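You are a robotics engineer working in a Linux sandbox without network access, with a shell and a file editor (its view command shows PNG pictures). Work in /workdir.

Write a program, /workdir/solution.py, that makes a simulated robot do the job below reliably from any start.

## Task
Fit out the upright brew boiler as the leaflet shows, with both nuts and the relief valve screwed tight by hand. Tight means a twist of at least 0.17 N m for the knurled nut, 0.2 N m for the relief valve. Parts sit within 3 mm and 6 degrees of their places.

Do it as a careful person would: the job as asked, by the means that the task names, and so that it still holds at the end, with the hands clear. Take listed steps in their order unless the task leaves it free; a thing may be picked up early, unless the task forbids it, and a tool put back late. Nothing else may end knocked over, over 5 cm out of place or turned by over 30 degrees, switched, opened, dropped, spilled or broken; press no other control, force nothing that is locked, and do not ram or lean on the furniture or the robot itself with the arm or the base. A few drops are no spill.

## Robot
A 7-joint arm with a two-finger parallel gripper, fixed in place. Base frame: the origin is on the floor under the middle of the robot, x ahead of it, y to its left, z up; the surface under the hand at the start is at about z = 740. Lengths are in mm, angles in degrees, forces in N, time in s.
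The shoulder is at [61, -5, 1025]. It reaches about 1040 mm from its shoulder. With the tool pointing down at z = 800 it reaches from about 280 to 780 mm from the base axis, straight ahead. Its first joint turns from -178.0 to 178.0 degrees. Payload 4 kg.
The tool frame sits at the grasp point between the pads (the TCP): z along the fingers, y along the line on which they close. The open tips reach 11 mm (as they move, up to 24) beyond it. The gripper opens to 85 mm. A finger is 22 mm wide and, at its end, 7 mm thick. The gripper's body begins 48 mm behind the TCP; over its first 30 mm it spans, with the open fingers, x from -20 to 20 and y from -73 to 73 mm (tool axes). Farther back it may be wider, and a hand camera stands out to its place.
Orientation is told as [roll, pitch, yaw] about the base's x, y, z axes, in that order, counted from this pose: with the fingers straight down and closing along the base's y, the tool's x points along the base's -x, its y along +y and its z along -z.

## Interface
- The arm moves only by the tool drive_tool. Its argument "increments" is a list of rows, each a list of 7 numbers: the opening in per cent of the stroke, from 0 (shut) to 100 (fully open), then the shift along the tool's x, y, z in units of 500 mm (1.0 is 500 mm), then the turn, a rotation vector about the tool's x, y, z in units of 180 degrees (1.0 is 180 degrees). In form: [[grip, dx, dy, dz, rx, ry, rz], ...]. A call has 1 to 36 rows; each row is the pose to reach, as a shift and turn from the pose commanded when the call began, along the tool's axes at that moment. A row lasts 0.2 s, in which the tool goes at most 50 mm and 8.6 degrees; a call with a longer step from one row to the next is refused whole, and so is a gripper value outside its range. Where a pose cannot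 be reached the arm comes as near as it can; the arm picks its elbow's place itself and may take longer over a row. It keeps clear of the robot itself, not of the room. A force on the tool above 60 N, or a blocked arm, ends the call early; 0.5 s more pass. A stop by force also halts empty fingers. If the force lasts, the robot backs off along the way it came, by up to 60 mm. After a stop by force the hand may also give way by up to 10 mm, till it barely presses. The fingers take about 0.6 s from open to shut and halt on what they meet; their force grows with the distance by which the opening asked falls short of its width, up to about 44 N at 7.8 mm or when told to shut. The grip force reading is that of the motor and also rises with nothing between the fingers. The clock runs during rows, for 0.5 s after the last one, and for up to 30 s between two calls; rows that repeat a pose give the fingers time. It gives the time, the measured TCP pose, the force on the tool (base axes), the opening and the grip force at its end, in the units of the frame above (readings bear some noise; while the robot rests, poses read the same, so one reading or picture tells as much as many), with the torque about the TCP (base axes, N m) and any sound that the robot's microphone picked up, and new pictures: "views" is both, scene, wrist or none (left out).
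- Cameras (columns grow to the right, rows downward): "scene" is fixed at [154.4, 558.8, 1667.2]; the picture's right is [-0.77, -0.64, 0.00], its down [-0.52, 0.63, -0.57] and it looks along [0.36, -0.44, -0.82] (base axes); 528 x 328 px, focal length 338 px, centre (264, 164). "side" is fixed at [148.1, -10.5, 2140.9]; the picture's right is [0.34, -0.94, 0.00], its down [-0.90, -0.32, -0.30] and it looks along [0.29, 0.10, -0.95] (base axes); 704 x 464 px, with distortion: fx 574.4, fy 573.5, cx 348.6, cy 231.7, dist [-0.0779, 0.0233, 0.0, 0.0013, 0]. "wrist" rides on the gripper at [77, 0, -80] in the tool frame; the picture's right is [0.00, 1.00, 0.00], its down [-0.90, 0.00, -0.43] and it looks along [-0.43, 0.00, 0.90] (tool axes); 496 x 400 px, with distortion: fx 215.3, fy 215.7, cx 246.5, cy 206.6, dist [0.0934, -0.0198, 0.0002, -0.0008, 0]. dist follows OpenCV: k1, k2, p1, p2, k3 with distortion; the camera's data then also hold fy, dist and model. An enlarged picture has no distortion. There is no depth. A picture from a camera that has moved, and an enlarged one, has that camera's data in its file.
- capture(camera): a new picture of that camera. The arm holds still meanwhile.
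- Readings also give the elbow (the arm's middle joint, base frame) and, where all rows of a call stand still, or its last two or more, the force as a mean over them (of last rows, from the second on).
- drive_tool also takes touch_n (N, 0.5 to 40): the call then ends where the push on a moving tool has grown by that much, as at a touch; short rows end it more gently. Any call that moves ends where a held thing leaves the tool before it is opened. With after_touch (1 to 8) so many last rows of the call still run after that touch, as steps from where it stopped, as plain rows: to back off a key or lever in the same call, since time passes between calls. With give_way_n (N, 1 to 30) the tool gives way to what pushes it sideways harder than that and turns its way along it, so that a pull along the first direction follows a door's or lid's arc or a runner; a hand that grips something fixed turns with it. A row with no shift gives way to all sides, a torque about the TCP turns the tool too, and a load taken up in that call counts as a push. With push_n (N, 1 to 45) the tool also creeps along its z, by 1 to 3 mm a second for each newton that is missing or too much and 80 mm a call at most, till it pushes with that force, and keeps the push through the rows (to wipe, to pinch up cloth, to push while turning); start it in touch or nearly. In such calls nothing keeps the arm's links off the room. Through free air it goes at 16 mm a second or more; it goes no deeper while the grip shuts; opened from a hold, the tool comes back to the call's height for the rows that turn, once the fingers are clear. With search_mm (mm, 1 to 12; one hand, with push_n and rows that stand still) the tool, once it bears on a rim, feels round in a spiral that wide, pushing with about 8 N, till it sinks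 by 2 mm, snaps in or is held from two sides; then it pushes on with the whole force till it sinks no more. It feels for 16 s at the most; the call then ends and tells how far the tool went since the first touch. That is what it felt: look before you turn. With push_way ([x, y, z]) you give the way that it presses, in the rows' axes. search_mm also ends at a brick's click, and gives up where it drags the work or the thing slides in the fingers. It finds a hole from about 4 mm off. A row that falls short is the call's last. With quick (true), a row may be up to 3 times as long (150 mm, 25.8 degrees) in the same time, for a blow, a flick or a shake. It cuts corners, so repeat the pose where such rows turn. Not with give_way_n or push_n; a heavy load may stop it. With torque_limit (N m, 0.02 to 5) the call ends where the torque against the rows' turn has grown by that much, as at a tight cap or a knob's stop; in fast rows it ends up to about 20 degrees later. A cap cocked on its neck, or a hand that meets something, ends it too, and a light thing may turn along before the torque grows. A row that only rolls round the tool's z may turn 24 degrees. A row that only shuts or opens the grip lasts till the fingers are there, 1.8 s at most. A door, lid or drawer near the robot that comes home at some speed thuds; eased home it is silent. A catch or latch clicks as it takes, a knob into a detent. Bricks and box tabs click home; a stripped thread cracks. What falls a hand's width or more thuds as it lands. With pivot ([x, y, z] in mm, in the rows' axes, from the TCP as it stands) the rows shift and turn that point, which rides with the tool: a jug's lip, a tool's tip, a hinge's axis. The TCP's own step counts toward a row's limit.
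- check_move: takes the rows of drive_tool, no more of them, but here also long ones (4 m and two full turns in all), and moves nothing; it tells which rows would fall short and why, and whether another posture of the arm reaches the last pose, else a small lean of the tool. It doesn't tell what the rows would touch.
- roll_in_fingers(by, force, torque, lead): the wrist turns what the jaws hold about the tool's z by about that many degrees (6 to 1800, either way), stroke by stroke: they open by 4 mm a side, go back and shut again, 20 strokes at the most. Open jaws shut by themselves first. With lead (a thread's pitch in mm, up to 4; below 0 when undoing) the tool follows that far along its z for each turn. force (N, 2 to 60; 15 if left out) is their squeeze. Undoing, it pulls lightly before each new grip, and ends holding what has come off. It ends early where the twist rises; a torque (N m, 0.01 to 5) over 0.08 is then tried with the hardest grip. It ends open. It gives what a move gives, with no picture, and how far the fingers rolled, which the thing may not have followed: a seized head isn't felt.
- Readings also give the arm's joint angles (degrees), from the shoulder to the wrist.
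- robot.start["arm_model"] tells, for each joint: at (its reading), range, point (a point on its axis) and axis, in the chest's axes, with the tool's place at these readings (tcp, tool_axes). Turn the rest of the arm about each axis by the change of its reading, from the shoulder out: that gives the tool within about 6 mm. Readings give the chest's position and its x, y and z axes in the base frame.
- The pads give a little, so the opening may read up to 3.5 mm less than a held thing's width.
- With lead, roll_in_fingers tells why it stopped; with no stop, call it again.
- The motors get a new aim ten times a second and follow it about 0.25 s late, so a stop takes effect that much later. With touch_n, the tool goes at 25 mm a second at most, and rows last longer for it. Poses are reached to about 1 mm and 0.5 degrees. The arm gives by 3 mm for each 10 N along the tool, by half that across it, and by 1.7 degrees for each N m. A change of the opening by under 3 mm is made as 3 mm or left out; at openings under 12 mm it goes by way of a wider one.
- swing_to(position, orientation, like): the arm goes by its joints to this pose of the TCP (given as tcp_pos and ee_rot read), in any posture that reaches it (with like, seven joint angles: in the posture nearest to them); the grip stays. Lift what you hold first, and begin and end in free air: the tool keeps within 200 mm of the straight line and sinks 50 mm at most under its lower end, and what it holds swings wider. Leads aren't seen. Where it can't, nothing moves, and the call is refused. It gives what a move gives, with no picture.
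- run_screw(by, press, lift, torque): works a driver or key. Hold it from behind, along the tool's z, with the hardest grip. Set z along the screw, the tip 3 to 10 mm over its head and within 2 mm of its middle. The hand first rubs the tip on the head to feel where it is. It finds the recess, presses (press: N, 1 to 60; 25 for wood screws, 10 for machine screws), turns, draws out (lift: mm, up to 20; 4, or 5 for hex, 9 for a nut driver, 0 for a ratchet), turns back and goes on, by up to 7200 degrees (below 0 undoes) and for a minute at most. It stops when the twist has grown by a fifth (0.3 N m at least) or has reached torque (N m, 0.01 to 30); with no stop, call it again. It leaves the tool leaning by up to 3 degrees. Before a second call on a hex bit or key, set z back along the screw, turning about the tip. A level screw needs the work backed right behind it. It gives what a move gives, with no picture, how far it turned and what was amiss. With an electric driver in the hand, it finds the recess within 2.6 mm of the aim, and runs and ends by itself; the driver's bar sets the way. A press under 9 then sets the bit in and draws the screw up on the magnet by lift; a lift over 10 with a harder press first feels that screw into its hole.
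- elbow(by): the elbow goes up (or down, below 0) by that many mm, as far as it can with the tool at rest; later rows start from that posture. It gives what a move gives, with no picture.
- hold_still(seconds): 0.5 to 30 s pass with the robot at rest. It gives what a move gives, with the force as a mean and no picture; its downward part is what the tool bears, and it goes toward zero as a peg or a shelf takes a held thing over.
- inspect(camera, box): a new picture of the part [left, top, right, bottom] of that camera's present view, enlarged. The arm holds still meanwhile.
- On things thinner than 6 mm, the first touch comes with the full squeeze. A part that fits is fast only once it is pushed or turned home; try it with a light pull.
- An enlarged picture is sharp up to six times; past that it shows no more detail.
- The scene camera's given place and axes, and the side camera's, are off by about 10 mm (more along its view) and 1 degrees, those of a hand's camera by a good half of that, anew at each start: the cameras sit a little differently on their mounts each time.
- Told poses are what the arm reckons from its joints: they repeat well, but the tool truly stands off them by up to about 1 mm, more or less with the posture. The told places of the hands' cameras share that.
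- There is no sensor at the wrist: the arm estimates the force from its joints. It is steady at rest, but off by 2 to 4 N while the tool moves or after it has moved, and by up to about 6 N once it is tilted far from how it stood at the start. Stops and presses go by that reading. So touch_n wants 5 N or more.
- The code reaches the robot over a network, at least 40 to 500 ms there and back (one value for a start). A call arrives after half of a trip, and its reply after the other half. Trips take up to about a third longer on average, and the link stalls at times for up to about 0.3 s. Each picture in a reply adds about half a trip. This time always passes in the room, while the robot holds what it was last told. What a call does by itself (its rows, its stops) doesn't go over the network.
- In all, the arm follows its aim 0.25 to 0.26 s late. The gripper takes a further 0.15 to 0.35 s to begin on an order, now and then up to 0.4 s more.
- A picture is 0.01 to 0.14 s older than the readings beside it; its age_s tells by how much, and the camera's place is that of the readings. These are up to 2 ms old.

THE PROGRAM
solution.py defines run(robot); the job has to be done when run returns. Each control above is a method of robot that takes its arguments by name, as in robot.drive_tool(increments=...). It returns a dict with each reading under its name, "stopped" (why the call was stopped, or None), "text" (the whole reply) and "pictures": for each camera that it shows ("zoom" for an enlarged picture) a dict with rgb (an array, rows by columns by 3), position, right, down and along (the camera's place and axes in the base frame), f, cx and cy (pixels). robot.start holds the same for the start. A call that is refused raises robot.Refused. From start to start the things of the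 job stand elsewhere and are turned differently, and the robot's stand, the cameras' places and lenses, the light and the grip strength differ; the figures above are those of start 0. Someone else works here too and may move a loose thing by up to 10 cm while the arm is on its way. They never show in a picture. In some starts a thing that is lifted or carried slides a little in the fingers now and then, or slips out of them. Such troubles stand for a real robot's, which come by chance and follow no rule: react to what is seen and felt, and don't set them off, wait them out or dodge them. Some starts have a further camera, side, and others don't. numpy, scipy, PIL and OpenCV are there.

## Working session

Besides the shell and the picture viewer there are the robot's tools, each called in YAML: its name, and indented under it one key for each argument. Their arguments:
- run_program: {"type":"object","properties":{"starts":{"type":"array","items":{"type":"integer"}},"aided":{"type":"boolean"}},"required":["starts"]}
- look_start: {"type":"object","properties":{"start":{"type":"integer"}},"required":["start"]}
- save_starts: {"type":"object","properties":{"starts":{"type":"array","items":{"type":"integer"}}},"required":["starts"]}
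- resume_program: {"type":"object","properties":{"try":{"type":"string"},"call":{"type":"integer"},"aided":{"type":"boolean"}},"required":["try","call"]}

Start 0 reads:
t: 0.0
tcp_pos: [465.0, -92.9, 1075.5]
ee_rot: [0.0, 0.0, 0.0]
force: [0.0, 0.0, 0.0]
wrist_torque: [0.0, 0.0, 0.0]
finger_gap: 85.1
gripper_force: 0.1
joint angles: [11.9, 15.4, 33.6, 85.2, -8.5, 82.0, -158.1]
elbow: [174.1, 17.0, 1430.2]
chest position: [0.1, -0.1, 1024.9]
chest axes: [[1.0, -0.0004, 0.0], [0.0004, 1.0, 0.0], [0.0, 0.0, 1.0]]
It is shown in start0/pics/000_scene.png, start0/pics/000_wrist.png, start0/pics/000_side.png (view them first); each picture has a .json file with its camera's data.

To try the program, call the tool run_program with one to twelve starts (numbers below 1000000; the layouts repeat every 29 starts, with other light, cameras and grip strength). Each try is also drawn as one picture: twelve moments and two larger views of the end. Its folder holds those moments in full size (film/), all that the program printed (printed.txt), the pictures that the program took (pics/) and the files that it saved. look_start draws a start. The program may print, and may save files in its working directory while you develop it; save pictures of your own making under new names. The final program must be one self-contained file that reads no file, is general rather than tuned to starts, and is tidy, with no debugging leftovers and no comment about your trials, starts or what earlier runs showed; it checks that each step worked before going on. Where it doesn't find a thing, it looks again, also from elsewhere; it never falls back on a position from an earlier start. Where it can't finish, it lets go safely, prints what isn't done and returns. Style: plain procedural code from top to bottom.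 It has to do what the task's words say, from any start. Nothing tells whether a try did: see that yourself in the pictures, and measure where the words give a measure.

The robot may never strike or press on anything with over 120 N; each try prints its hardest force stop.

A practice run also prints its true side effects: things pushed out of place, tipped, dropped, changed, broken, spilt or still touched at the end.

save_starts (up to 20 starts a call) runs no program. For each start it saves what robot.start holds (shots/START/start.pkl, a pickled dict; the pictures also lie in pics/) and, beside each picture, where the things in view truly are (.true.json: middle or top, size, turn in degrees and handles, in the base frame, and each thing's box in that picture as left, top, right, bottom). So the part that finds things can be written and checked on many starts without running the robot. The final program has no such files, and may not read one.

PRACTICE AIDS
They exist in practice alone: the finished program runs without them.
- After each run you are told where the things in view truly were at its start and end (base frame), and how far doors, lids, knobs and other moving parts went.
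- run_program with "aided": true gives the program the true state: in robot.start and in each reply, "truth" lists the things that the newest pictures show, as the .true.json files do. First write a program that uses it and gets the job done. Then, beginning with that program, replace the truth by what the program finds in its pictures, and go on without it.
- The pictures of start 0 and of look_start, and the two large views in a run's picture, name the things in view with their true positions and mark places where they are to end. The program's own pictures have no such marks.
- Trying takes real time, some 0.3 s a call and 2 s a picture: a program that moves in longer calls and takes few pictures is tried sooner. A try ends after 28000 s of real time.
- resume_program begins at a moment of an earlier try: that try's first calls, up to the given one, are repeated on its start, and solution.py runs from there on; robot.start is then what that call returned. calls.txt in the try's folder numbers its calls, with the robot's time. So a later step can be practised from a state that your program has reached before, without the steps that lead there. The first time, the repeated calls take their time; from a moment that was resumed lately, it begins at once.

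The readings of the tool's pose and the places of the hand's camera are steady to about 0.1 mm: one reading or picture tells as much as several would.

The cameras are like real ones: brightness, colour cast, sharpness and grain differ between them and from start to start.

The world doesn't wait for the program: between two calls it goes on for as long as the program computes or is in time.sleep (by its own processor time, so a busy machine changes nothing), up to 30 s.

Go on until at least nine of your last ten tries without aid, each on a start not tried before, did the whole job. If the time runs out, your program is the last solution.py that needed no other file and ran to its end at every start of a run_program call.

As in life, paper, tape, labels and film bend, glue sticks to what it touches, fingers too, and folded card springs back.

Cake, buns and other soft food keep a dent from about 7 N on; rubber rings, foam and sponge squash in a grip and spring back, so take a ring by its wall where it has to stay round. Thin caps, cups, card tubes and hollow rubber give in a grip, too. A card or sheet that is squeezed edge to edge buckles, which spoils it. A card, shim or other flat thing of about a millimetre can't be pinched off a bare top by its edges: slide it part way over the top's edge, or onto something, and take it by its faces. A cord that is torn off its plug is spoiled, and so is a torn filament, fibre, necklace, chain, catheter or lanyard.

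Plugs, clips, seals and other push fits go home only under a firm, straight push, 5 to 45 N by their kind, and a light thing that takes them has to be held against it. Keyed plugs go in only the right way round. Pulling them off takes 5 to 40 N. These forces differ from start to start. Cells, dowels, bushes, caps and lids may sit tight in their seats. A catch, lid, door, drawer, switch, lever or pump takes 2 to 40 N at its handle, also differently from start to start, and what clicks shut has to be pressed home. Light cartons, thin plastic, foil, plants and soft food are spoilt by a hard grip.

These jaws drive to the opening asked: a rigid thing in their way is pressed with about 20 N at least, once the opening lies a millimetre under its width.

```bash
cd /workdir; ls -laR . | head -50; cat start0/pics/*.json; nproc; python3 -V
```

```text
.:
total 16
drwxr-xr-x  4 agent agent 4096 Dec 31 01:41 .
drwxr-xr-x 22 root  root  4096 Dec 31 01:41 ..
drwxr-xr-x  2 agent agent 4096 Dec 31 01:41 pics
drwxr-xr-x  3 agent agent 4096 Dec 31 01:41 start0

./pics:
total 8
drwxr-xr-x 2 agent agent 4096 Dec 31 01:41 .
drwxr-xr-x 4 agent agent 4096 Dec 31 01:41 ..

./start0:
total 12
drwxr-xr-x 3 agent agent 4096 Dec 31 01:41 .
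drwxr-xr-x 4 agent agent 4096 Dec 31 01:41 ..
drwxr-xr-x 2 agent agent 4096 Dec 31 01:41 pics

./start0/pics:
total 996
drwxr-xr-x 2 agent agent   4096 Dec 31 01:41 .
drwxr-xr-x 3 agent agent   4096 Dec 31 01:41 ..
-rw-r--r-- 1 agent agent    196 Jan  1  1970 000_scene.json
-rw-r--r-- 1 agent agent 263842 Jan  1  1970 000_scene.png
-rw-r--r-- 1 agent agent    269 Jan  1  1970 000_side.json
-rw-r--r-- 1 agent agent 453546 Jan  1  1970 000_side.png
-rw-r--r-- 1 agent agent    272 Jan  1  1970 000_wrist.json
-rw-r--r-- 1 agent agent 277847 Jan  1  1970 000_wrist.png
{"position": [154.4, 558.8, 1667.2], "right": [-0.7717, -0.636, 0.0], "down": [-0.5214, 0.6326, -0.5727], "along": [0.3642, -0.4419, -0.8198], "f": 338.4, "cx": 264.0, "cy": 164.0, "age_s": 0.099}{"position": [148.1, -10.5, 2140.9], "right": [0.3384, -0.941, 0.0], "down": [-0.8967, -0.3225, -0.3031], "along": [0.2852, 0.1026, -0.953], "f": 574.4, "cx": 348.6, "cy": 231.7, "fy": 573.5, "dist": [-0.0779, 0.0233, 0.0, 0.0013, 0], "model": "radial", "age_s": 0.107}{"position": [388.1, -93.0, 1155.2], "right": [0.001, 1.0, -0.0012], "down": [0.9032, -0.0004, 0.4291], "along": [0.4291, -0.0015, -0.9032], "f": 215.3, "cx": 246.5, "cy": 206.6, "fy": 215.7, "dist": [0.0934, -0.0198, 0.0002, -0.0008, 0], "model": "radial", "age_s": 0.04}2
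Python 3.13.15
```

View /workdir/start0/pics/000_scene.png

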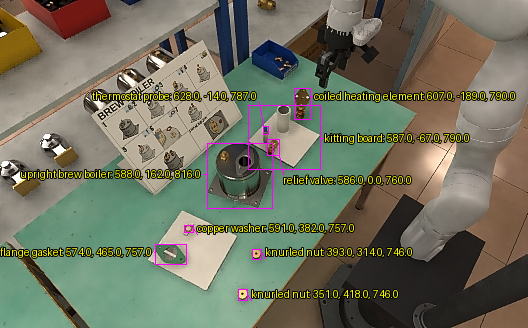

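View /workdir/start0/pics/000_wrist.png

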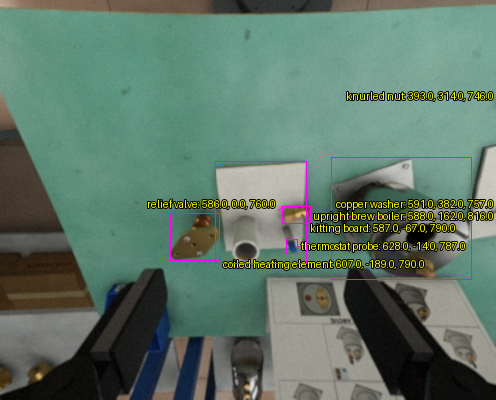

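View /workdir/start0/pics/000_side.png

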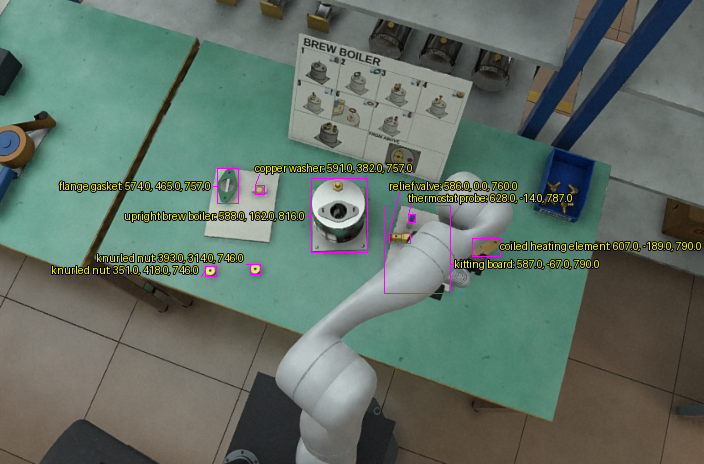

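save_starts:
  starts: [0,1,2,3,4,5,6,7,8,9,10,11,12,13,14,15,16,17,18,19]

```text
shots/0: start.pkl, pics/000_scene.true.json, pics/000_wrist.true.json, pics/000_side.true.json
shots/1: start.pkl, pics/000_scene.true.json, pics/000_wrist.true.json, pics/000_side.true.json
shots/2: start.pkl, pics/000_scene.true.json, pics/000_wrist.true.json, pics/000_side.true.json
shots/3: start.pkl, pics/000_scene.true.json, pics/000_wrist.true.json, pics/000_side.true.json
shots/4: start.pkl, pics/000_scene.true.json, pics/000_wrist.true.json, pics/000_side.true.json
shots/5: start.pkl, pics/000_scene.true.json, pics/000_wrist.true.json, pics/000_side.true.json
shots/6: start.pkl, pics/000_scene.true.json, pics/000_wrist.true.json, pics/000_side.true.json
shots/7: start.pkl, pics/000_scene.true.json, pics/000_wrist.true.json, pics/000_side.true.json
shots/8: start.pkl, pics/000_scene.true.json, pics/000_wrist.true.json, pics/000_side.true.json
shots/9: start.pkl, pics/000_scene.true.json, pics/000_wrist.true.json, pics/000_side.true.json
shots/10: start.pkl, pics/000_scene.true.json, pics/000_wrist.true.json, pics/000_side.true.json
shots/11: start.pkl, pics/000_scene.true.json, pics/000_wrist.true.json, pics/000_side.true.json
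shots/12: start.pkl, pics/000_scene.true.json, pics/000_wrist.true.json, pics/000_side.true.json
shots/13: start.pkl, pics/000_scene.true.json, pics/000_wrist.true.json, pics/000_side.true.json
shots/14: start.pkl, pics/000_scene.true.json, pics/000_wrist.true.json, pics/000_side.true.json
shots/15: start.pkl, pics/000_scene.true.json, pics/000_wrist.true.json, pics/000_side.true.json
shots/16: start.pkl, pics/000_scene.true.json, pics/000_wrist.true.json, pics/000_side.true.json
shots/17: start.pkl, pics/000_scene.true.json, pics/000_wrist.true.json, pics/000_side.true.json
shots/18: start.pkl, pics/000_scene.true.json, pics/000_wrist.true.json, pics/000_side.true.json
shots/19: start.pkl, pics/000_scene.true.json, pics/000_wrist.true.json, pics/000_side.true.json
```

```bash
cd /workdir; ls -R shots | head -40; cat shots/0/pics/*side*.true.json; python3 -c "
import pickle
d=pickle.load(open('shots/0/start.pkl','rb'))
for k,v in d.items():
    if k!='pictures': print(k,v)
"
```

```text
shots:
0
1
10
11
12
13
14
15
16
17
18
19
2
3
4
5
6
7
8
9

shots/0:
pics
start.pkl

shots/0/pics:
000_scene.json
000_scene.png
000_scene.true.json
000_side.json
000_side.png
000_side.true.json
000_wrist.json
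000_wrist.png
000_wrist.true.json

shots/1:
pics
start.pkl
{"time_s": 0.0, "things": [{"name": "upright brew boiler", "centre": [588.0, 162.0, 816.0], "size": [170.0, 140.0, 153.0], "yaw": 21.0, "tilt": 0, "foot_top_z": [740.0, 893.0], "box": [311, 178, 367, 252]}, {"name": "flange gasket", "centre": [574.0, 465.0, 757.0], "size": [54.0, 97.0, 3.0], "yaw": -77.0, "tilt": 0, "foot_top_z": [756.0, 759.0], "box": [217, 168, 238, 203]}, {"name": "coiled heating element", "centre": [607.0, -189.0, 790.0], "size": [54.0, 97.0, 101.0], "yaw": 31.0, "tilt": 0, "foot_top_z": [740.0, 841.0], "box": [472, 238, 500, 256]}, {"name": "thermostat probe", "centre": [628.0, -14.0, 787.0], "size": [16.0, 14.0, 70.0], "yaw": -86.0, "tilt": 0, "foot_top_z": [752.0, 822.0], "box": [408, 214, 415, 222]}, {"name": "copper washer", "centre": [591.0, 382.0, 757.0], "size": [24.0, 24.0, 2.0], "yaw": -77.0, "tilt": 0, "foot_top_z": [756.0, 758.0], "box": [255, 185, 264, 194]}, {"name": "knurled nut", "centre": [351.0, 418.0, 746.0], "size": [25.0, 25.0, 12.0], "yaw": 62.0, "tilt": 0, "foot_top_z": [740.0, 752.0], "box": [205, 266, 216, 276]}, {"name": "knurled nut", "centre": [393.0, 314.0, 746.0], "size": [25.0, 25.0, 12.0], "yaw": 101.0, "tilt": 0, "foot_top_z": [740.0, 752.0], "box": [250, 264, 260, 274]}, {"name": "relief valve", "centre": [586.0, 0.0, 760.0], "size": [29.0, 25.0, 50.0], "yaw": -164.0, "tilt": 93, "foot_top_z": [747.0, 774.0], "box": [389, 233, 410, 243]}, {"name": "kitting board", "centre": [587.0, -67.0, 790.0], "size": [170.0, 190.0, 100.0], "yaw": -86.0, "tilt": 0, "foot_top_z": [740.0, 840.0], "box": [384, 205, 450, 293]}]}stopped None
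text t: 0.0
tcp_pos: [465.0, -92.9, 1075.5]
ee_rot: [0.0, 0.0, 0.0]
force: [0.0, 0.0, 0.0]
wrist_torque: [0.0, 0.0, 0.0]
finger_gap: 85.1
gripper_force: 0.1
joint angles: [11.9, 15.4, 33.6, 85.2, -8.5, 82.0, -158.1]
elbow: [174.1, 17.0, 1430.2]
chest position: [0.1, -0.1, 1024.9]
chest axes: [[1.0, -0.0004, 0.0], [0.0004, 1.0, 0.0], [0.0, 0.0, 1.0]]
t 0.0
tcp_pos [465.0, -92.9, 1075.5]
ee_rot [0.0, 0.0, 0.0]
force [0.0, 0.0, 0.0]
wrist_torque [0.0, 0.0, 0.0]
finger_gap 85.1
gripper_force 0.1
joint angles [11.9, 15.4, 33.6, 85.2, -8.5, 82.0, -158.1]
elbow [174.1, 17.0, 1430.2]
chest position [0.1, -0.1, 1024.9]
chest axes [[1.0, -0.0004, 0.0], [0.0004, 1.0, 0.0], [0.0, 0.0, 1.0]]
arm_model {'at': [11.88, 15.4, 33.6, 85.15, -8.52, 82.03, -158.05], 'range': [[-175.0, 175.0], [-126.0, 126.0], [-175.0, 175.0], [2.0, 145.0], [-175.0, 175.0], [-117.0, 117.0], [-175.0, 175.0]], 'point': [[60.0, 0.0, -128.4], [61.1, -5.3, 0.0], [117.1, 0.0, 202.8], [174.0, 17.4, 404.7], [367.7, -53.9, 374.8], [465.0, -93.0, 360.1], [465.0, -92.8, 192.7]], 'axis': [[0.0, 0.0, 1.0], [-0.2058, 0.9786, 0.0], [-0.2599, -0.0547, -0.9641], [0.3507, 0.9249, -0.147], [-0.9185, 0.3703, 0.1389], [0.3739, 0.9275, -0.0002], [0.0003, 0.0001, 1.0]], 'slides': [False, False, False, False, False, False, False], 'tcp': [465.0, -92.8, 50.6], 'tool_axes': [[-1.0, 0.0002, 0.0003], [0.0002, 1.0, -0.0001], [-0.0003, -0.0001, -1.0]]}
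```

```bash
cd /workdir; cat > solution.py <<'EOF'
import numpy as np
def run(robot):
    r = robot.inspect(camera="side", box=[280, 20, 490, 190]); print(r["text"])
    r = robot.inspect(camera="side", box=[290, 30, 390, 110])
    r = robot.inspect(camera="side", box=[380, 40, 480, 130])
    r = robot.inspect(camera="side", box=[290, 85, 390, 165])
    r = robot.inspect(camera="side", box=[360, 100, 460, 185])
    r = robot.inspect(camera="scene", box=[95, 35, 250, 195])
    r = robot.inspect(camera="scene", box=[195, 80, 335, 215])
    r = robot.inspect(camera="side", box=[295, 170, 385, 260])
    r = robot.inspect(camera="side", box=[195, 160, 295, 290])
    r = robot.inspect(camera="wrist", box=[160, 150, 320, 280])
    for k,v in r["pictures"].items(): print(k, {a:b for a,b in v.items() if a!='rgb'}, v['rgb'].shape)
EOF
python3 - <<'EOF'
import json,glob
for s in range(20):
    th={}
    for c in ['scene','side','wrist']:
        for t in json.load(open(f'/workdir/shots/{s}/pics/000_{c}.true.json'))['things']:
            th[(t['name'],tuple(t['centre']))]=t
    import pickle
    d=pickle.load(open(f'/workdir/shots/{s}/start.pkl','rb'))
    print(s,d['tcp_pos'],d['ee_rot'],list(d['pictures']))
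    for k,t in sorted(th.items()):
        print('    ',t['name'],t['centre'],t['size'],t['yaw'],t['tilt'],t['foot_top_z'])
EOF
```

```text
0 [465.0, -92.9, 1075.5] [0.0, 0.0, 0.0] ['scene', 'wrist', 'side']
     coiled heating element [607.0, -189.0, 790.0] [54.0, 97.0, 101.0] 31.0 0 [740.0, 841.0]
     copper washer [591.0, 382.0, 757.0] [24.0, 24.0, 2.0] -77.0 0 [756.0, 758.0]
     flange gasket [574.0, 465.0, 757.0] [54.0, 97.0, 3.0] -77.0 0 [756.0, 759.0]
     kitting board [587.0, -67.0, 790.0] [170.0, 190.0, 100.0] -86.0 0 [740.0, 840.0]
     knurled nut [351.0, 418.0, 746.0] [25.0, 25.0, 12.0] 62.0 0 [740.0, 752.0]
     knurled nut [393.0, 314.0, 746.0] [25.0, 25.0, 12.0] 101.0 0 [740.0, 752.0]
     relief valve [586.0, 0.0, 760.0] [29.0, 25.0, 50.0] -164.0 93 [747.0, 774.0]
     thermostat probe [628.0, -14.0, 787.0] [16.0, 14.0, 70.0] -86.0 0 [752.0, 822.0]
     upright brew boiler [588.0, 162.0, 816.0] [170.0, 140.0, 153.0] 21.0 0 [740.0, 893.0]
1 [446.9, 108.6, 1104.2] [0.1, 0.0, -0.1] ['scene', 'wrist', 'side']
     coiled heating element [723.0, -123.0, 790.0] [54.0, 97.0, 101.0] -103.0 0 [740.0, 841.0]
     copper washer [636.0, 365.0, 757.0] [24.0, 24.0, 2.0] -84.0 0 [756.0, 758.0]
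     flange gasket [629.0, 450.0, 757.0] [54.0, 97.0, 3.0] -84.0 0 [756.0, 759.0]
     kitting board [604.0, -113.0, 790.0] [170.0, 190.0, 100.0] -79.0 0 [740.0, 840.0]
     knurled nut [456.0, 539.0, 746.0] [25.0, 25.0, 12.0] 103.0 0 [740.0, 752.0]
     knurled nut [500.0, 411.0, 754.0] [25.0, 25.0, 12.0] -34.0 0 [748.0, 760.0]
     relief valve [447.0, -25.0, 752.0] [29.0, 25.0, 50.0] -95.0 93 [739.0, 766.0]
     thermostat probe [638.0, -55.0, 787.0] [16.0, 14.0, 70.0] -79.0 0 [752.0, 822.0]
     upright brew boiler [601.0, 154.0, 816.0] [170.0, 140.0, 153.0] -60.0 0 [740.0, 893.0]
2 [438.9, -10.2, 1053.2] [0.0, 0.0, -0.1] ['scene', 'wrist', 'side']
     coiled heating element [587.0, -252.0, 790.0] [54.0, 97.0, 101.0] 119.0 0 [740.0, 841.0]
     copper washer [605.0, 338.0, 757.0] [24.0, 24.0, 2.0] -90.0 0 [756.0, 758.0]
     flange gasket [609.0, 423.0, 757.0] [54.0, 97.0, 3.0] -90.0 0 [756.0, 759.0]
     kitting board [554.0, -152.0, 790.0] [170.0, 190.0, 100.0] -75.0 0 [740.0, 840.0]
     knurled nut [391.0, 293.0, 746.0] [25.0, 25.0, 12.0] -10.0 0 [740.0, 752.0]
     knurled nut [541.0, 320.0, 754.0] [25.0, 25.0, 12.0] -4.0 0 [748.0, 760.0]
     leaflet [799.0, 46.0, 873.0] [420.0, 193.0, 265.0] -88.0 0 [740.0, 1005.0]
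     relief valve [332.0, -68.0, 752.0] [29.0, 25.0, 50.0] -64.0 93 [739.0, 766.0]
     thermostat probe [584.0, -92.0, 787.0] [16.0, 14.0, 70.0] -75.0 0 [752.0, 822.0]
     upright brew boiler [566.0, 125.0, 816.0] [170.0, 140.0, 153.0] 131.0 0 [740.0, 893.0]
3 [315.8, 344.7, 1098.1] [-0.1, 0.1, 0.0] ['scene', 'wrist', 'side']
     coiled heating element [634.0, 13.0, 790.0] [54.0, 97.0, 101.0] -26.0 0 [740.0, 841.0]
     copper washer [645.0, 385.0, 757.0] [24.0, 24.0, 2.0] -97.0 0 [756.0, 758.0]
     flange gasket [658.0, 469.0, 757.0] [54.0, 97.0, 3.0] -97.0 0 [756.0, 759.0]
     knurled nut [438.0, 354.0, 746.0] [25.0, 25.0, 12.0] 63.0 0 [740.0, 752.0]
     knurled nut [591.0, 370.0, 754.0] [25.0, 25.0, 12.0] -15.0 0 [748.0, 760.0]
     relief valve [559.0, -109.0, 760.0] [29.0, 25.0, 50.0] -45.0 93 [747.0, 774.0]
     thermostat probe [645.0, -66.0, 787.0] [16.0, 14.0, 70.0] -93.0 0 [752.0, 822.0]
     upright brew boiler [536.0, 217.0, 816.0] [170.0, 140.0, 153.0] -2.0 0 [740.0, 893.0]
4 [427.6, 165.2, 1100.5] [-0.2, -0.2, -0.1] ['scene', 'wrist', 'side']
     coiled heating element [614.0, -46.0, 798.0] [54.0, 97.0, 101.0] -47.0 0 [748.0, 849.0]
     copper washer [649.0, 384.0, 757.0] [24.0, 24.0, 2.0] -105.0 0 [756.0, 758.0]
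     flange gasket [674.0, 466.0, 757.0] [54.0, 97.0, 3.0] -105.0 0 [756.0, 759.0]
     knurled nut [438.0, 327.0, 746.0] [25.0, 25.0, 12.0] -27.0 0 [740.0, 752.0]
     knurled nut [600.0, 392.0, 754.0] [25.0, 25.0, 12.0] -60.0 0 [748.0, 760.0]
     relief valve [513.0, -52.0, 759.0] [29.0, 25.0, 50.0] 53.0 74 [740.0, 778.0]
     thermostat probe [663.0, -86.0, 787.0] [16.0, 14.0, 70.0] -124.0 0 [752.0, 822.0]
     upright brew boiler [549.0, 161.0, 816.0] [170.0, 140.0, 153.0] 33.0 0 [740.0, 893.0]
5 [457.0, -47.1, 1118.1] [0.0, 0.0, -0.1] ['scene', 'wrist', 'side']
     coiled heating element [520.0, -122.0, 790.0] [54.0, 97.0, 101.0] 171.0 0 [740.0, 841.0]
     copper washer [636.0, 293.0, 757.0] [24.0, 24.0, 2.0] -93.0 0 [756.0, 758.0]
     flange gasket [643.0, 377.0, 757.0] [54.0, 97.0, 3.0] -93.0 0 [756.0, 759.0]
     knurled nut [594.0, 309.0, 754.0] [25.0, 25.0, 12.0] -83.0 0 [748.0, 760.0]
     knurled nut [638.0, 516.0, 746.0] [25.0, 25.0, 12.0] -104.0 0 [740.0, 752.0]
     relief valve [577.0, -19.0, 752.0] [29.0, 25.0, 50.0] 28.0 93 [739.0, 766.0]
     thermostat probe [759.0, -59.0, 787.0] [16.0, 14.0, 70.0] -65.0 0 [752.0, 822.0]
     upright brew boiler [704.0, 129.0, 816.0] [170.0, 140.0, 153.0] 78.0 0 [740.0, 893.0]
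6 [280.3, 364.6, 1055.6] [0.0, 0.0, 0.0] ['scene', 'wrist', 'side']
     coiled heating element [541.0, 17.0, 790.0] [54.0, 97.0, 101.0] 30.0 0 [740.0, 841.0]
     copper washer [616.0, 252.0, 757.0] [24.0, 24.0, 2.0] -88.0 0 [756.0, 758.0]
     flange gasket [616.0, 337.0, 757.0] [54.0, 97.0, 3.0] -88.0 0 [756.0, 759.0]
     kitting board [574.0, 291.0, 748.0] [170.0, 190.0, 16.0] -88.0 0 [740.0, 756.0]
     knurled nut [495.0, 295.0, 754.0] [25.0, 25.0, 12.0] -177.0 0 [748.0, 760.0]
     knurled nut [609.0, 137.0, 746.0] [25.0, 25.0, 12.0] -32.0 0 [740.0, 752.0]
     relief valve [737.0, -265.0, 757.0] [29.0, 25.0, 50.0] 170.0 78 [740.0, 775.0]
     thermostat probe [778.0, -118.0, 787.0] [16.0, 14.0, 70.0] -88.0 0 [752.0, 822.0]
     upright brew boiler [711.0, 19.0, 816.0] [170.0, 140.0, 153.0] 2.0 0 [740.0, 893.0]
7 [458.1, 292.8, 1040.2] [0.1, -0.1, 0.2] ['scene', 'wrist', 'side']
     coiled heating element [642.0, -220.0, 790.0] [54.0, 97.0, 101.0] -60.0 0 [740.0, 841.0]
     copper washer [560.0, 240.0, 757.0] [24.0, 24.0, 2.0] -73.0 0 [756.0, 758.0]
     flange gasket [538.0, 323.0, 757.0] [54.0, 97.0, 3.0] -73.0 0 [756.0, 759.0]
     kitting board [509.0, 267.0, 748.0] [170.0, 190.0, 16.0] -73.0 0 [740.0, 756.0]
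     knurled nut [445.0, 203.0, 754.0] [25.0, 25.0, 12.0] -15.0 0 [748.0, 760.0]
     knurled nut [593.0, 206.0, 754.0] [25.0, 25.0, 12.0] -45.0 0 [748.0, 760.0]
     relief valve [508.0, -162.0, 758.0] [29.0, 25.0, 50.0] -26.0 78 [740.0, 775.0]
     thermostat probe [566.0, -215.0, 787.0] [16.0, 14.0, 70.0] -98.0 0 [752.0, 822.0]
     upright brew boiler [532.0, 48.0, 816.0] [170.0, 140.0, 153.0] 13.0 0 [740.0, 893.0]
8 [229.1, 299.2, 1131.0] [0.1, -0.1, 0.0] ['scene', 'wrist', 'side']
     coiled heating element [631.0, -179.0, 790.0] [54.0, 97.0, 101.0] 27.0 0 [740.0, 841.0]
     copper washer [655.0, 244.0, 757.0] [24.0, 24.0, 2.0] -93.0 0 [756.0, 758.0]
     flange gasket [662.0, 328.0, 757.0] [54.0, 97.0, 3.0] -93.0 0 [756.0, 759.0]
     knurled nut [456.0, 238.0, 746.0] [25.0, 25.0, 12.0] -151.0 0 [740.0, 752.0]
     knurled nut [511.0, 285.0, 750.0] [25.0, 25.0, 12.0] 68.0 23 [738.0, 762.0]
     relief valve [340.0, -173.0, 752.0] [29.0, 25.0, 50.0] 2.0 93 [739.0, 766.0]
     thermostat probe [564.0, -177.0, 787.0] [16.0, 14.0, 70.0] -86.0 0 [752.0, 822.0]
     upright brew boiler [534.0, 34.0, 816.0] [170.0, 140.0, 153.0] -124.0 0 [740.0, 893.0]
9 [475.8, -263.3, 1046.5] [-0.1, 0.0, -0.1] ['scene', 'wrist', 'side']
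     coiled heating element [735.0, -270.0, 762.0] [54.0, 97.0, 101.0] -115.0 83 [720.0, 804.0]
     copper washer [725.0, 215.0, 757.0] [24.0, 24.0, 2.0] -99.0 0 [756.0, 758.0]
     flange gasket [740.0, 299.0, 757.0] [54.0, 97.0, 3.0] -99.0 0 [756.0, 759.0]
     kitting board [581.0, -253.0, 790.0] [170.0, 190.0, 100.0] -86.0 0 [740.0, 840.0]
     knurled nut [552.0, 265.0, 746.0] [25.0, 25.0, 12.0] 28.0 0 [740.0, 752.0]
     knurled nut [625.0, 106.0, 746.0] [25.0, 25.0, 12.0] 128.0 0 [740.0, 752.0]
     relief valve [583.0, -220.0, 760.0] [29.0, 25.0, 50.0] 102.0 93 [747.0, 774.0]
     thermostat probe [622.0, -200.0, 787.0] [16.0, 14.0, 70.0] -86.0 0 [752.0, 822.0]
     upright brew boiler [708.0, -25.0, 816.0] [170.0, 140.0, 153.0] -98.0 0 [740.0, 893.0]
10 [437.6, 141.7, 1125.9] [0.0, -0.1, -0.1] ['scene', 'wrist', 'side']
     coiled heating element [528.0, 51.0, 762.0] [54.0, 97.0, 101.0] -26.0 83 [720.0, 804.0]
     copper washer [641.0, 365.0, 757.0] [24.0, 24.0, 2.0] -103.0 0 [756.0, 758.0]
     flange gasket [663.0, 448.0, 757.0] [54.0, 97.0, 3.0] -103.0 0 [756.0, 759.0]
     knurled nut [392.0, 372.0, 746.0] [25.0, 25.0, 12.0] 76.0 0 [740.0, 752.0]
     knurled nut [431.0, 268.0, 746.0] [25.0, 25.0, 12.0] -77.0 0 [740.0, 752.0]
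     relief valve [498.0, -185.0, 760.0] [29.0, 25.0, 50.0] -123.0 93 [747.0, 774.0]
     thermostat probe [624.0, -82.0, 787.0] [16.0, 14.0, 70.0] -101.0 0 [752.0, 822.0]
     upright brew boiler [615.0, 193.0, 816.0] [170.0, 140.0, 153.0] 84.0 0 [740.0, 893.0]
11 [431.8, -158.2, 1100.0] [0.0, 0.0, -0.1] ['scene', 'wrist', 'side']
     coiled heating element [552.0, 37.0, 790.0] [54.0, 97.0, 101.0] 44.0 0 [740.0, 841.0]
     copper washer [613.0, 277.0, 757.0] [24.0, 24.0, 2.0] -100.0 0 [756.0, 758.0]
     flange gasket [631.0, 360.0, 757.0] [54.0, 97.0, 3.0] -100.0 0 [756.0, 759.0]
     kitting board [676.0, -133.0, 790.0] [170.0, 190.0, 100.0] -100.0 0 [740.0, 840.0]
     knurled nut [505.0, 382.0, 754.0] [25.0, 25.0, 12.0] -94.0 0 [748.0, 760.0]
     knurled nut [547.0, 236.0, 751.0] [25.0, 25.0, 12.0] 135.0 28 [738.0, 765.0]
     relief valve [537.0, -107.0, 752.0] [29.0, 25.0, 50.0] -38.0 93 [739.0, 766.0]
     thermostat probe [729.0, -91.0, 787.0] [16.0, 14.0, 70.0] -100.0 0 [752.0, 822.0]
     upright brew boiler [734.0, 93.0, 816.0] [170.0, 140.0, 153.0] 11.0 0 [740.0, 893.0]
12 [442.8, -127.2, 1056.4] [-0.1, -0.1, 0.0] ['scene', 'wrist', 'side']
     coiled heating element [683.0, -85.0, 790.0] [54.0, 97.0, 101.0] -12.0 0 [740.0, 841.0]
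     copper washer [601.0, 270.0, 757.0] [24.0, 24.0, 2.0] -90.0 0 [756.0, 758.0]
     flange gasket [604.0, 355.0, 757.0] [54.0, 97.0, 3.0] -90.0 0 [756.0, 759.0]
     kitting board [563.0, -196.0, 790.0] [170.0, 190.0, 100.0] -79.0 0 [740.0, 840.0]
     knurled nut [413.0, 251.0, 746.0] [25.0, 25.0, 12.0] 120.0 0 [740.0, 752.0]
     knurled nut [519.0, 458.0, 746.0] [25.0, 25.0, 12.0] 46.0 0 [740.0, 752.0]
     relief valve [449.0, -61.0, 752.0] [29.0, 25.0, 50.0] 90.0 93 [739.0, 766.0]
     thermostat probe [598.0, -138.0, 787.0] [16.0, 14.0, 70.0] -79.0 0 [752.0, 822.0]
     upright brew boiler [531.0, 92.0, 816.0] [170.0, 140.0, 153.0] -66.0 0 [740.0, 893.0]
13 [327.4, 314.3, 1048.3] [0.0, 0.0, 0.0] ['scene', 'wrist', 'side']
     coiled heating element [666.0, -372.0, 790.0] [54.0, 97.0, 101.0] 152.0 0 [740.0, 841.0]
     copper washer [668.0, 216.0, 757.0] [24.0, 24.0, 2.0] -59.0 0 [756.0, 758.0]
     flange gasket [627.0, 291.0, 757.0] [54.0, 97.0, 3.0] -59.0 0 [756.0, 759.0]
     kitting board [612.0, 230.0, 748.0] [170.0, 190.0, 16.0] -59.0 0 [740.0, 756.0]
     knurled nut [436.0, 173.0, 746.0] [25.0, 25.0, 12.0] -93.0 0 [740.0, 752.0]
     knurled nut [587.0, 143.0, 754.0] [25.0, 25.0, 12.0] -5.0 0 [748.0, 760.0]
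     relief valve [518.0, -243.0, 760.0] [29.0, 25.0, 50.0] -10.0 93 [747.0, 774.0]
     thermostat probe [649.0, -215.0, 787.0] [16.0, 14.0, 70.0] -109.0 0 [752.0, 822.0]
     upright brew boiler [616.0, -14.0, 816.0] [170.0, 140.0, 153.0] 22.0 0 [740.0, 893.0]
14 [435.3, 19.3, 1079.5] [0.2, 0.0, -0.1] ['scene', 'wrist', 'side']
     coiled heating element [479.0, -109.0, 790.0] [54.0, 97.0, 101.0] -155.0 0 [740.0, 841.0]
     copper washer [653.0, 312.0, 757.0] [24.0, 24.0, 2.0] -68.0 0 [756.0, 758.0]
     flange gasket [624.0, 392.0, 757.0] [54.0, 97.0, 3.0] -68.0 0 [756.0, 759.0]
     kitting board [573.0, -237.0, 790.0] [170.0, 190.0, 100.0] -114.0 0 [740.0, 840.0]
     knurled nut [511.0, 307.0, 754.0] [25.0, 25.0, 12.0] 59.0 0 [748.0, 760.0]
     knurled nut [532.0, 233.0, 752.0] [25.0, 25.0, 12.0] 38.0 37 [738.0, 766.0]
     relief valve [459.0, -10.0, 752.0] [29.0, 25.0, 50.0] 132.0 93 [739.0, 766.0]
     thermostat probe [634.0, -210.0, 787.0] [16.0, 14.0, 70.0] -114.0 0 [752.0, 822.0]
     upright brew boiler [652.0, 90.0, 816.0] [170.0, 140.0, 153.0] 128.0 0 [740.0, 893.0]
15 [377.1, 263.4, 1139.8] [0.1, 0.0, -0.1] ['scene', 'wrist', 'side']
     coiled heating element [769.0, -274.0, 790.0] [54.0, 97.0, 101.0] -82.0 0 [740.0, 841.0]
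     copper washer [613.0, 237.0, 757.0] [24.0, 24.0, 2.0] -92.0 0 [756.0, 758.0]
     flange gasket [619.0, 322.0, 757.0] [54.0, 97.0, 3.0] -92.0 0 [756.0, 759.0]
     kitting board [574.0, 279.0, 748.0] [170.0, 190.0, 16.0] -92.0 0 [740.0, 756.0]
     knurled nut [426.0, 338.0, 746.0] [25.0, 25.0, 12.0] 103.0 0 [740.0, 752.0]
     knurled nut [473.0, 261.0, 752.0] [25.0, 25.0, 12.0] 47.0 37 [737.0, 768.0]
     relief valve [641.0, -161.0, 760.0] [29.0, 25.0, 50.0] -110.0 93 [747.0, 774.0]
     thermostat probe [684.0, -165.0, 787.0] [16.0, 14.0, 70.0] -87.0 0 [752.0, 822.0]
     upright brew boiler [563.0, 42.0, 816.0] [170.0, 140.0, 153.0] -50.0 0 [740.0, 893.0]
16 [493.9, -226.8, 1039.2] [0.0, 0.0, -0.1] ['scene', 'wrist', 'side']
     coiled heating element [704.0, -7.0, 790.0] [54.0, 97.0, 101.0] -158.0 0 [740.0, 841.0]
     copper washer [613.0, 241.0, 757.0] [24.0, 24.0, 2.0] -87.0 0 [756.0, 758.0]
     flange gasket [612.0, 326.0, 757.0] [54.0, 97.0, 3.0] -87.0 0 [756.0, 759.0]
     kitting board [571.0, -193.0, 790.0] [170.0, 190.0, 100.0] -83.0 0 [740.0, 840.0]
     knurled nut [423.0, 316.0, 746.0] [25.0, 25.0, 12.0] -23.0 0 [740.0, 752.0]
     knurled nut [442.0, 207.0, 746.0] [25.0, 25.0, 12.0] 67.0 0 [740.0, 752.0]
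     relief valve [464.0, -152.0, 758.0] [29.0, 25.0, 50.0] 75.0 76 [740.0, 776.0]
     thermostat probe [610.0, -138.0, 787.0] [16.0, 14.0, 70.0] -83.0 0 [752.0, 822.0]
     upright brew boiler [500.0, 52.0, 816.0] [170.0, 140.0, 153.0] -51.0 0 [740.0, 893.0]
17 [379.8, 355.6, 1116.4] [0.0, 0.0, 0.0] ['scene', 'wrist', 'side']
     coiled heating element [418.0, -5.0, 790.0] [54.0, 97.0, 101.0] 118.0 0 [740.0, 841.0]
     copper washer [636.0, 269.0, 757.0] [24.0, 24.0, 2.0] -96.0 0 [756.0, 758.0]
     flange gasket [648.0, 354.0, 757.0] [54.0, 97.0, 3.0] -96.0 0 [756.0, 759.0]
     kitting board [600.0, 313.0, 748.0] [170.0, 190.0, 16.0] -96.0 0 [740.0, 756.0]
     knurled nut [373.0, 142.0, 746.0] [25.0, 25.0, 12.0] -13.0 0 [740.0, 752.0]
     knurled nut [420.0, 244.0, 746.0] [25.0, 25.0, 12.0] -101.0 0 [740.0, 752.0]
     relief valve [368.0, -107.0, 752.0] [29.0, 25.0, 50.0] -138.0 93 [739.0, 766.0]
     thermostat probe [627.0, -165.0, 787.0] [16.0, 14.0, 70.0] -111.0 0 [752.0, 822.0]
     upright brew boiler [616.0, 63.0, 816.0] [170.0, 140.0, 153.0] -102.0 0 [740.0, 893.0]
18 [459.2, 24.6, 1112.8] [0.0, 0.0, -0.1] ['scene', 'wrist', 'side']
     coiled heating element [575.0, -251.0, 798.0] [54.0, 97.0, 101.0] -40.0 0 [748.0, 849.0]
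     copper washer [600.0, 305.0, 757.0] [24.0, 24.0, 2.0] -93.0 0 [756.0, 758.0]
     flange gasket [607.0, 390.0, 757.0] [54.0, 97.0, 3.0] -93.0 0 [756.0, 759.0]
     kitting board [596.0, -159.0, 790.0] [170.0, 190.0, 100.0] -69.0 0 [740.0, 840.0]
     knurled nut [379.0, 249.0, 746.0] [25.0, 25.0, 12.0] 115.0 0 [740.0, 752.0]
     knurled nut [507.0, 509.0, 746.0] [25.0, 25.0, 12.0] -107.0 0 [740.0, 752.0]
     relief valve [406.0, 6.0, 752.0] [29.0, 25.0, 50.0] -59.0 93 [739.0, 766.0]
     thermostat probe [620.0, -96.0, 787.0] [16.0, 14.0, 70.0] -69.0 0 [752.0, 822.0]
     upright brew boiler [581.0, 134.0, 816.0] [170.0, 140.0, 153.0] -36.0 0 [740.0, 893.0]
19 [462.9, 277.2, 1066.6] [0.0, 0.1, -0.2] ['scene', 'wrist', 'side']
     coiled heating element [557.0, 19.0, 790.0] [54.0, 97.0, 101.0] 160.0 0 [740.0, 841.0]
     copper washer [701.0, 270.0, 757.0] [24.0, 24.0, 2.0] -90.0 0 [756.0, 758.0]
     flange gasket [704.0, 355.0, 757.0] [54.0, 97.0, 3.0] -90.0 0 [756.0, 759.0]
     kitting board [660.0, 310.0, 748.0] [170.0, 190.0, 16.0] -90.0 0 [740.0, 756.0]
     knurled nut [481.0, 284.0, 746.0] [25.0, 25.0, 12.0] -128.0 0 [740.0, 752.0]
     knurled nut [567.0, 439.0, 746.0] [25.0, 25.0, 12.0] -14.0 0 [740.0, 752.0]
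     relief valve [634.0, -147.0, 760.0] [29.0, 25.0, 50.0] -24.0 93 [747.0, 774.0]
     thermostat probe [748.0, -204.0, 787.0] [16.0, 14.0, 70.0] -126.0 0 [752.0, 822.0]
     upright brew boiler [734.0, 108.0, 816.0] [170.0, 140.0, 153.0] -23.0 0 [740.0, 893.0]
```

run_program:
  starts: [0]
  aided: true

```text
start 0: the program ran to its end; ended at 2 s after 10 calls; force stops 0; side effects: none; picture: runs/002_start0/film.png
truly, at the start (base frame, mm): upright brew boiler middle [588.0, 162.0, 816.0], turned 21.0 degrees; flange gasket middle [574.0, 465.0, 757.0], turned -77.0 degrees; coiled heating element middle [607.0, -189.0, 790.0], turned 31.0 degrees; thermostat probe middle [628.0, -14.0, 787.0], turned -86.0 degrees; copper washer middle [591.0, 382.0, 757.0], turned -77.0 degrees; knurled nut middle [351.0, 418.0, 746.0], turned 62.0 degrees; knurled nut middle [393.0, 314.0, 746.0], turned 101.0 degrees; relief valve middle [586.0, 0.0, 760.0], turned -164.0 degrees; kitting board middle [587.0, -67.0, 790.0], turned -86.0 degrees
truly, at the end (base frame, mm): upright brew boiler middle [588.0, 162.0, 816.0], turned 21.0 degrees; flange gasket middle [574.0, 465.0, 757.0], turned -77.0 degrees; coiled heating element middle [607.0, -189.0, 790.0], turned 31.0 degrees; thermostat probe middle [628.0, -14.0, 787.0], turned -86.0 degrees; copper washer middle [591.0, 382.0, 757.0], turned -77.0 degrees; knurled nut middle [351.0, 418.0, 746.0], turned 62.0 degrees; knurled nut middle [393.0, 314.0, 746.0], turned 101.0 degrees; relief valve middle [586.0, 0.0, 760.0], turned -164.0 degrees; kitting board middle [587.0, -67.0, 790.0], turned -86.0 degrees
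2.66 times; it has an f, cx and cy of its own
zoom {'position': array([ 388.1,  -92.8, 1155.2]), 'right': array([ 6.0e-04,  1.0e+00, -1.2e-03]), 'down': array([ 9.032e-01, -1.000e-04,  4.291e-01]), 'along': array([ 0.4291, -0.0014, -0.9032]), 'f': 660.0, 'cx': 266.9, 'cy': 171.9, 'age_s': 0.022} (394, 496, 3)
```

```bash
cd /workdir; ls -R runs/002_start0; cat runs/002_start0/printed.txt; cat runs/002_start0/calls.txt
```

```text
runs/002_start0:
calls.txt
film
film.png
pics
printed.txt
solution.py

runs/002_start0/film:
00_0s.png
01_0s.png
02_0s.png
03_0s.png
04_0s.png
05_0s.png
06_2s.png
07_2s.png
08_2s.png
09_2s.png
10_2s.png
11_2s.png

runs/002_start0/pics:
000_scene.json
000_scene.png
000_side.json
000_side.png
000_wrist.json
000_wrist.png
001_zoom.json
001_zoom.png
002_zoom.json
002_zoom.png
003_zoom.json
003_zoom.png
004_zoom.json
004_zoom.png
005_zoom.json
005_zoom.png
006_zoom.json
006_zoom.png
007_zoom.json
007_zoom.png
008_zoom.json
008_zoom.png
009_zoom.json
009_zoom.png
010_zoom.json
010_zoom.png
2.66 times; it has an f, cx and cy of its own
zoom {'position': array([ 388.1,  -92.8, 1155.2]), 'right': array([ 6.0e-04,  1.0e+00, -1.2e-03]), 'down': array([ 9.032e-01, -1.000e-04,  4.291e-01]), 'along': array([ 0.4291, -0.0014, -0.9032]), 'f': 660.0, 'cx': 266.9, 'cy': 171.9, 'age_s': 0.022} (394, 496, 3)
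1 0.1 s inspect
2 0.2 s inspect
3 0.4 s inspect
4 0.6 s inspect
5 0.8 s inspect
6 0.9 s inspect
7 1.1 s inspect
8 1.3 s inspect
9 1.4 s inspect
10 1.6 s inspect
```

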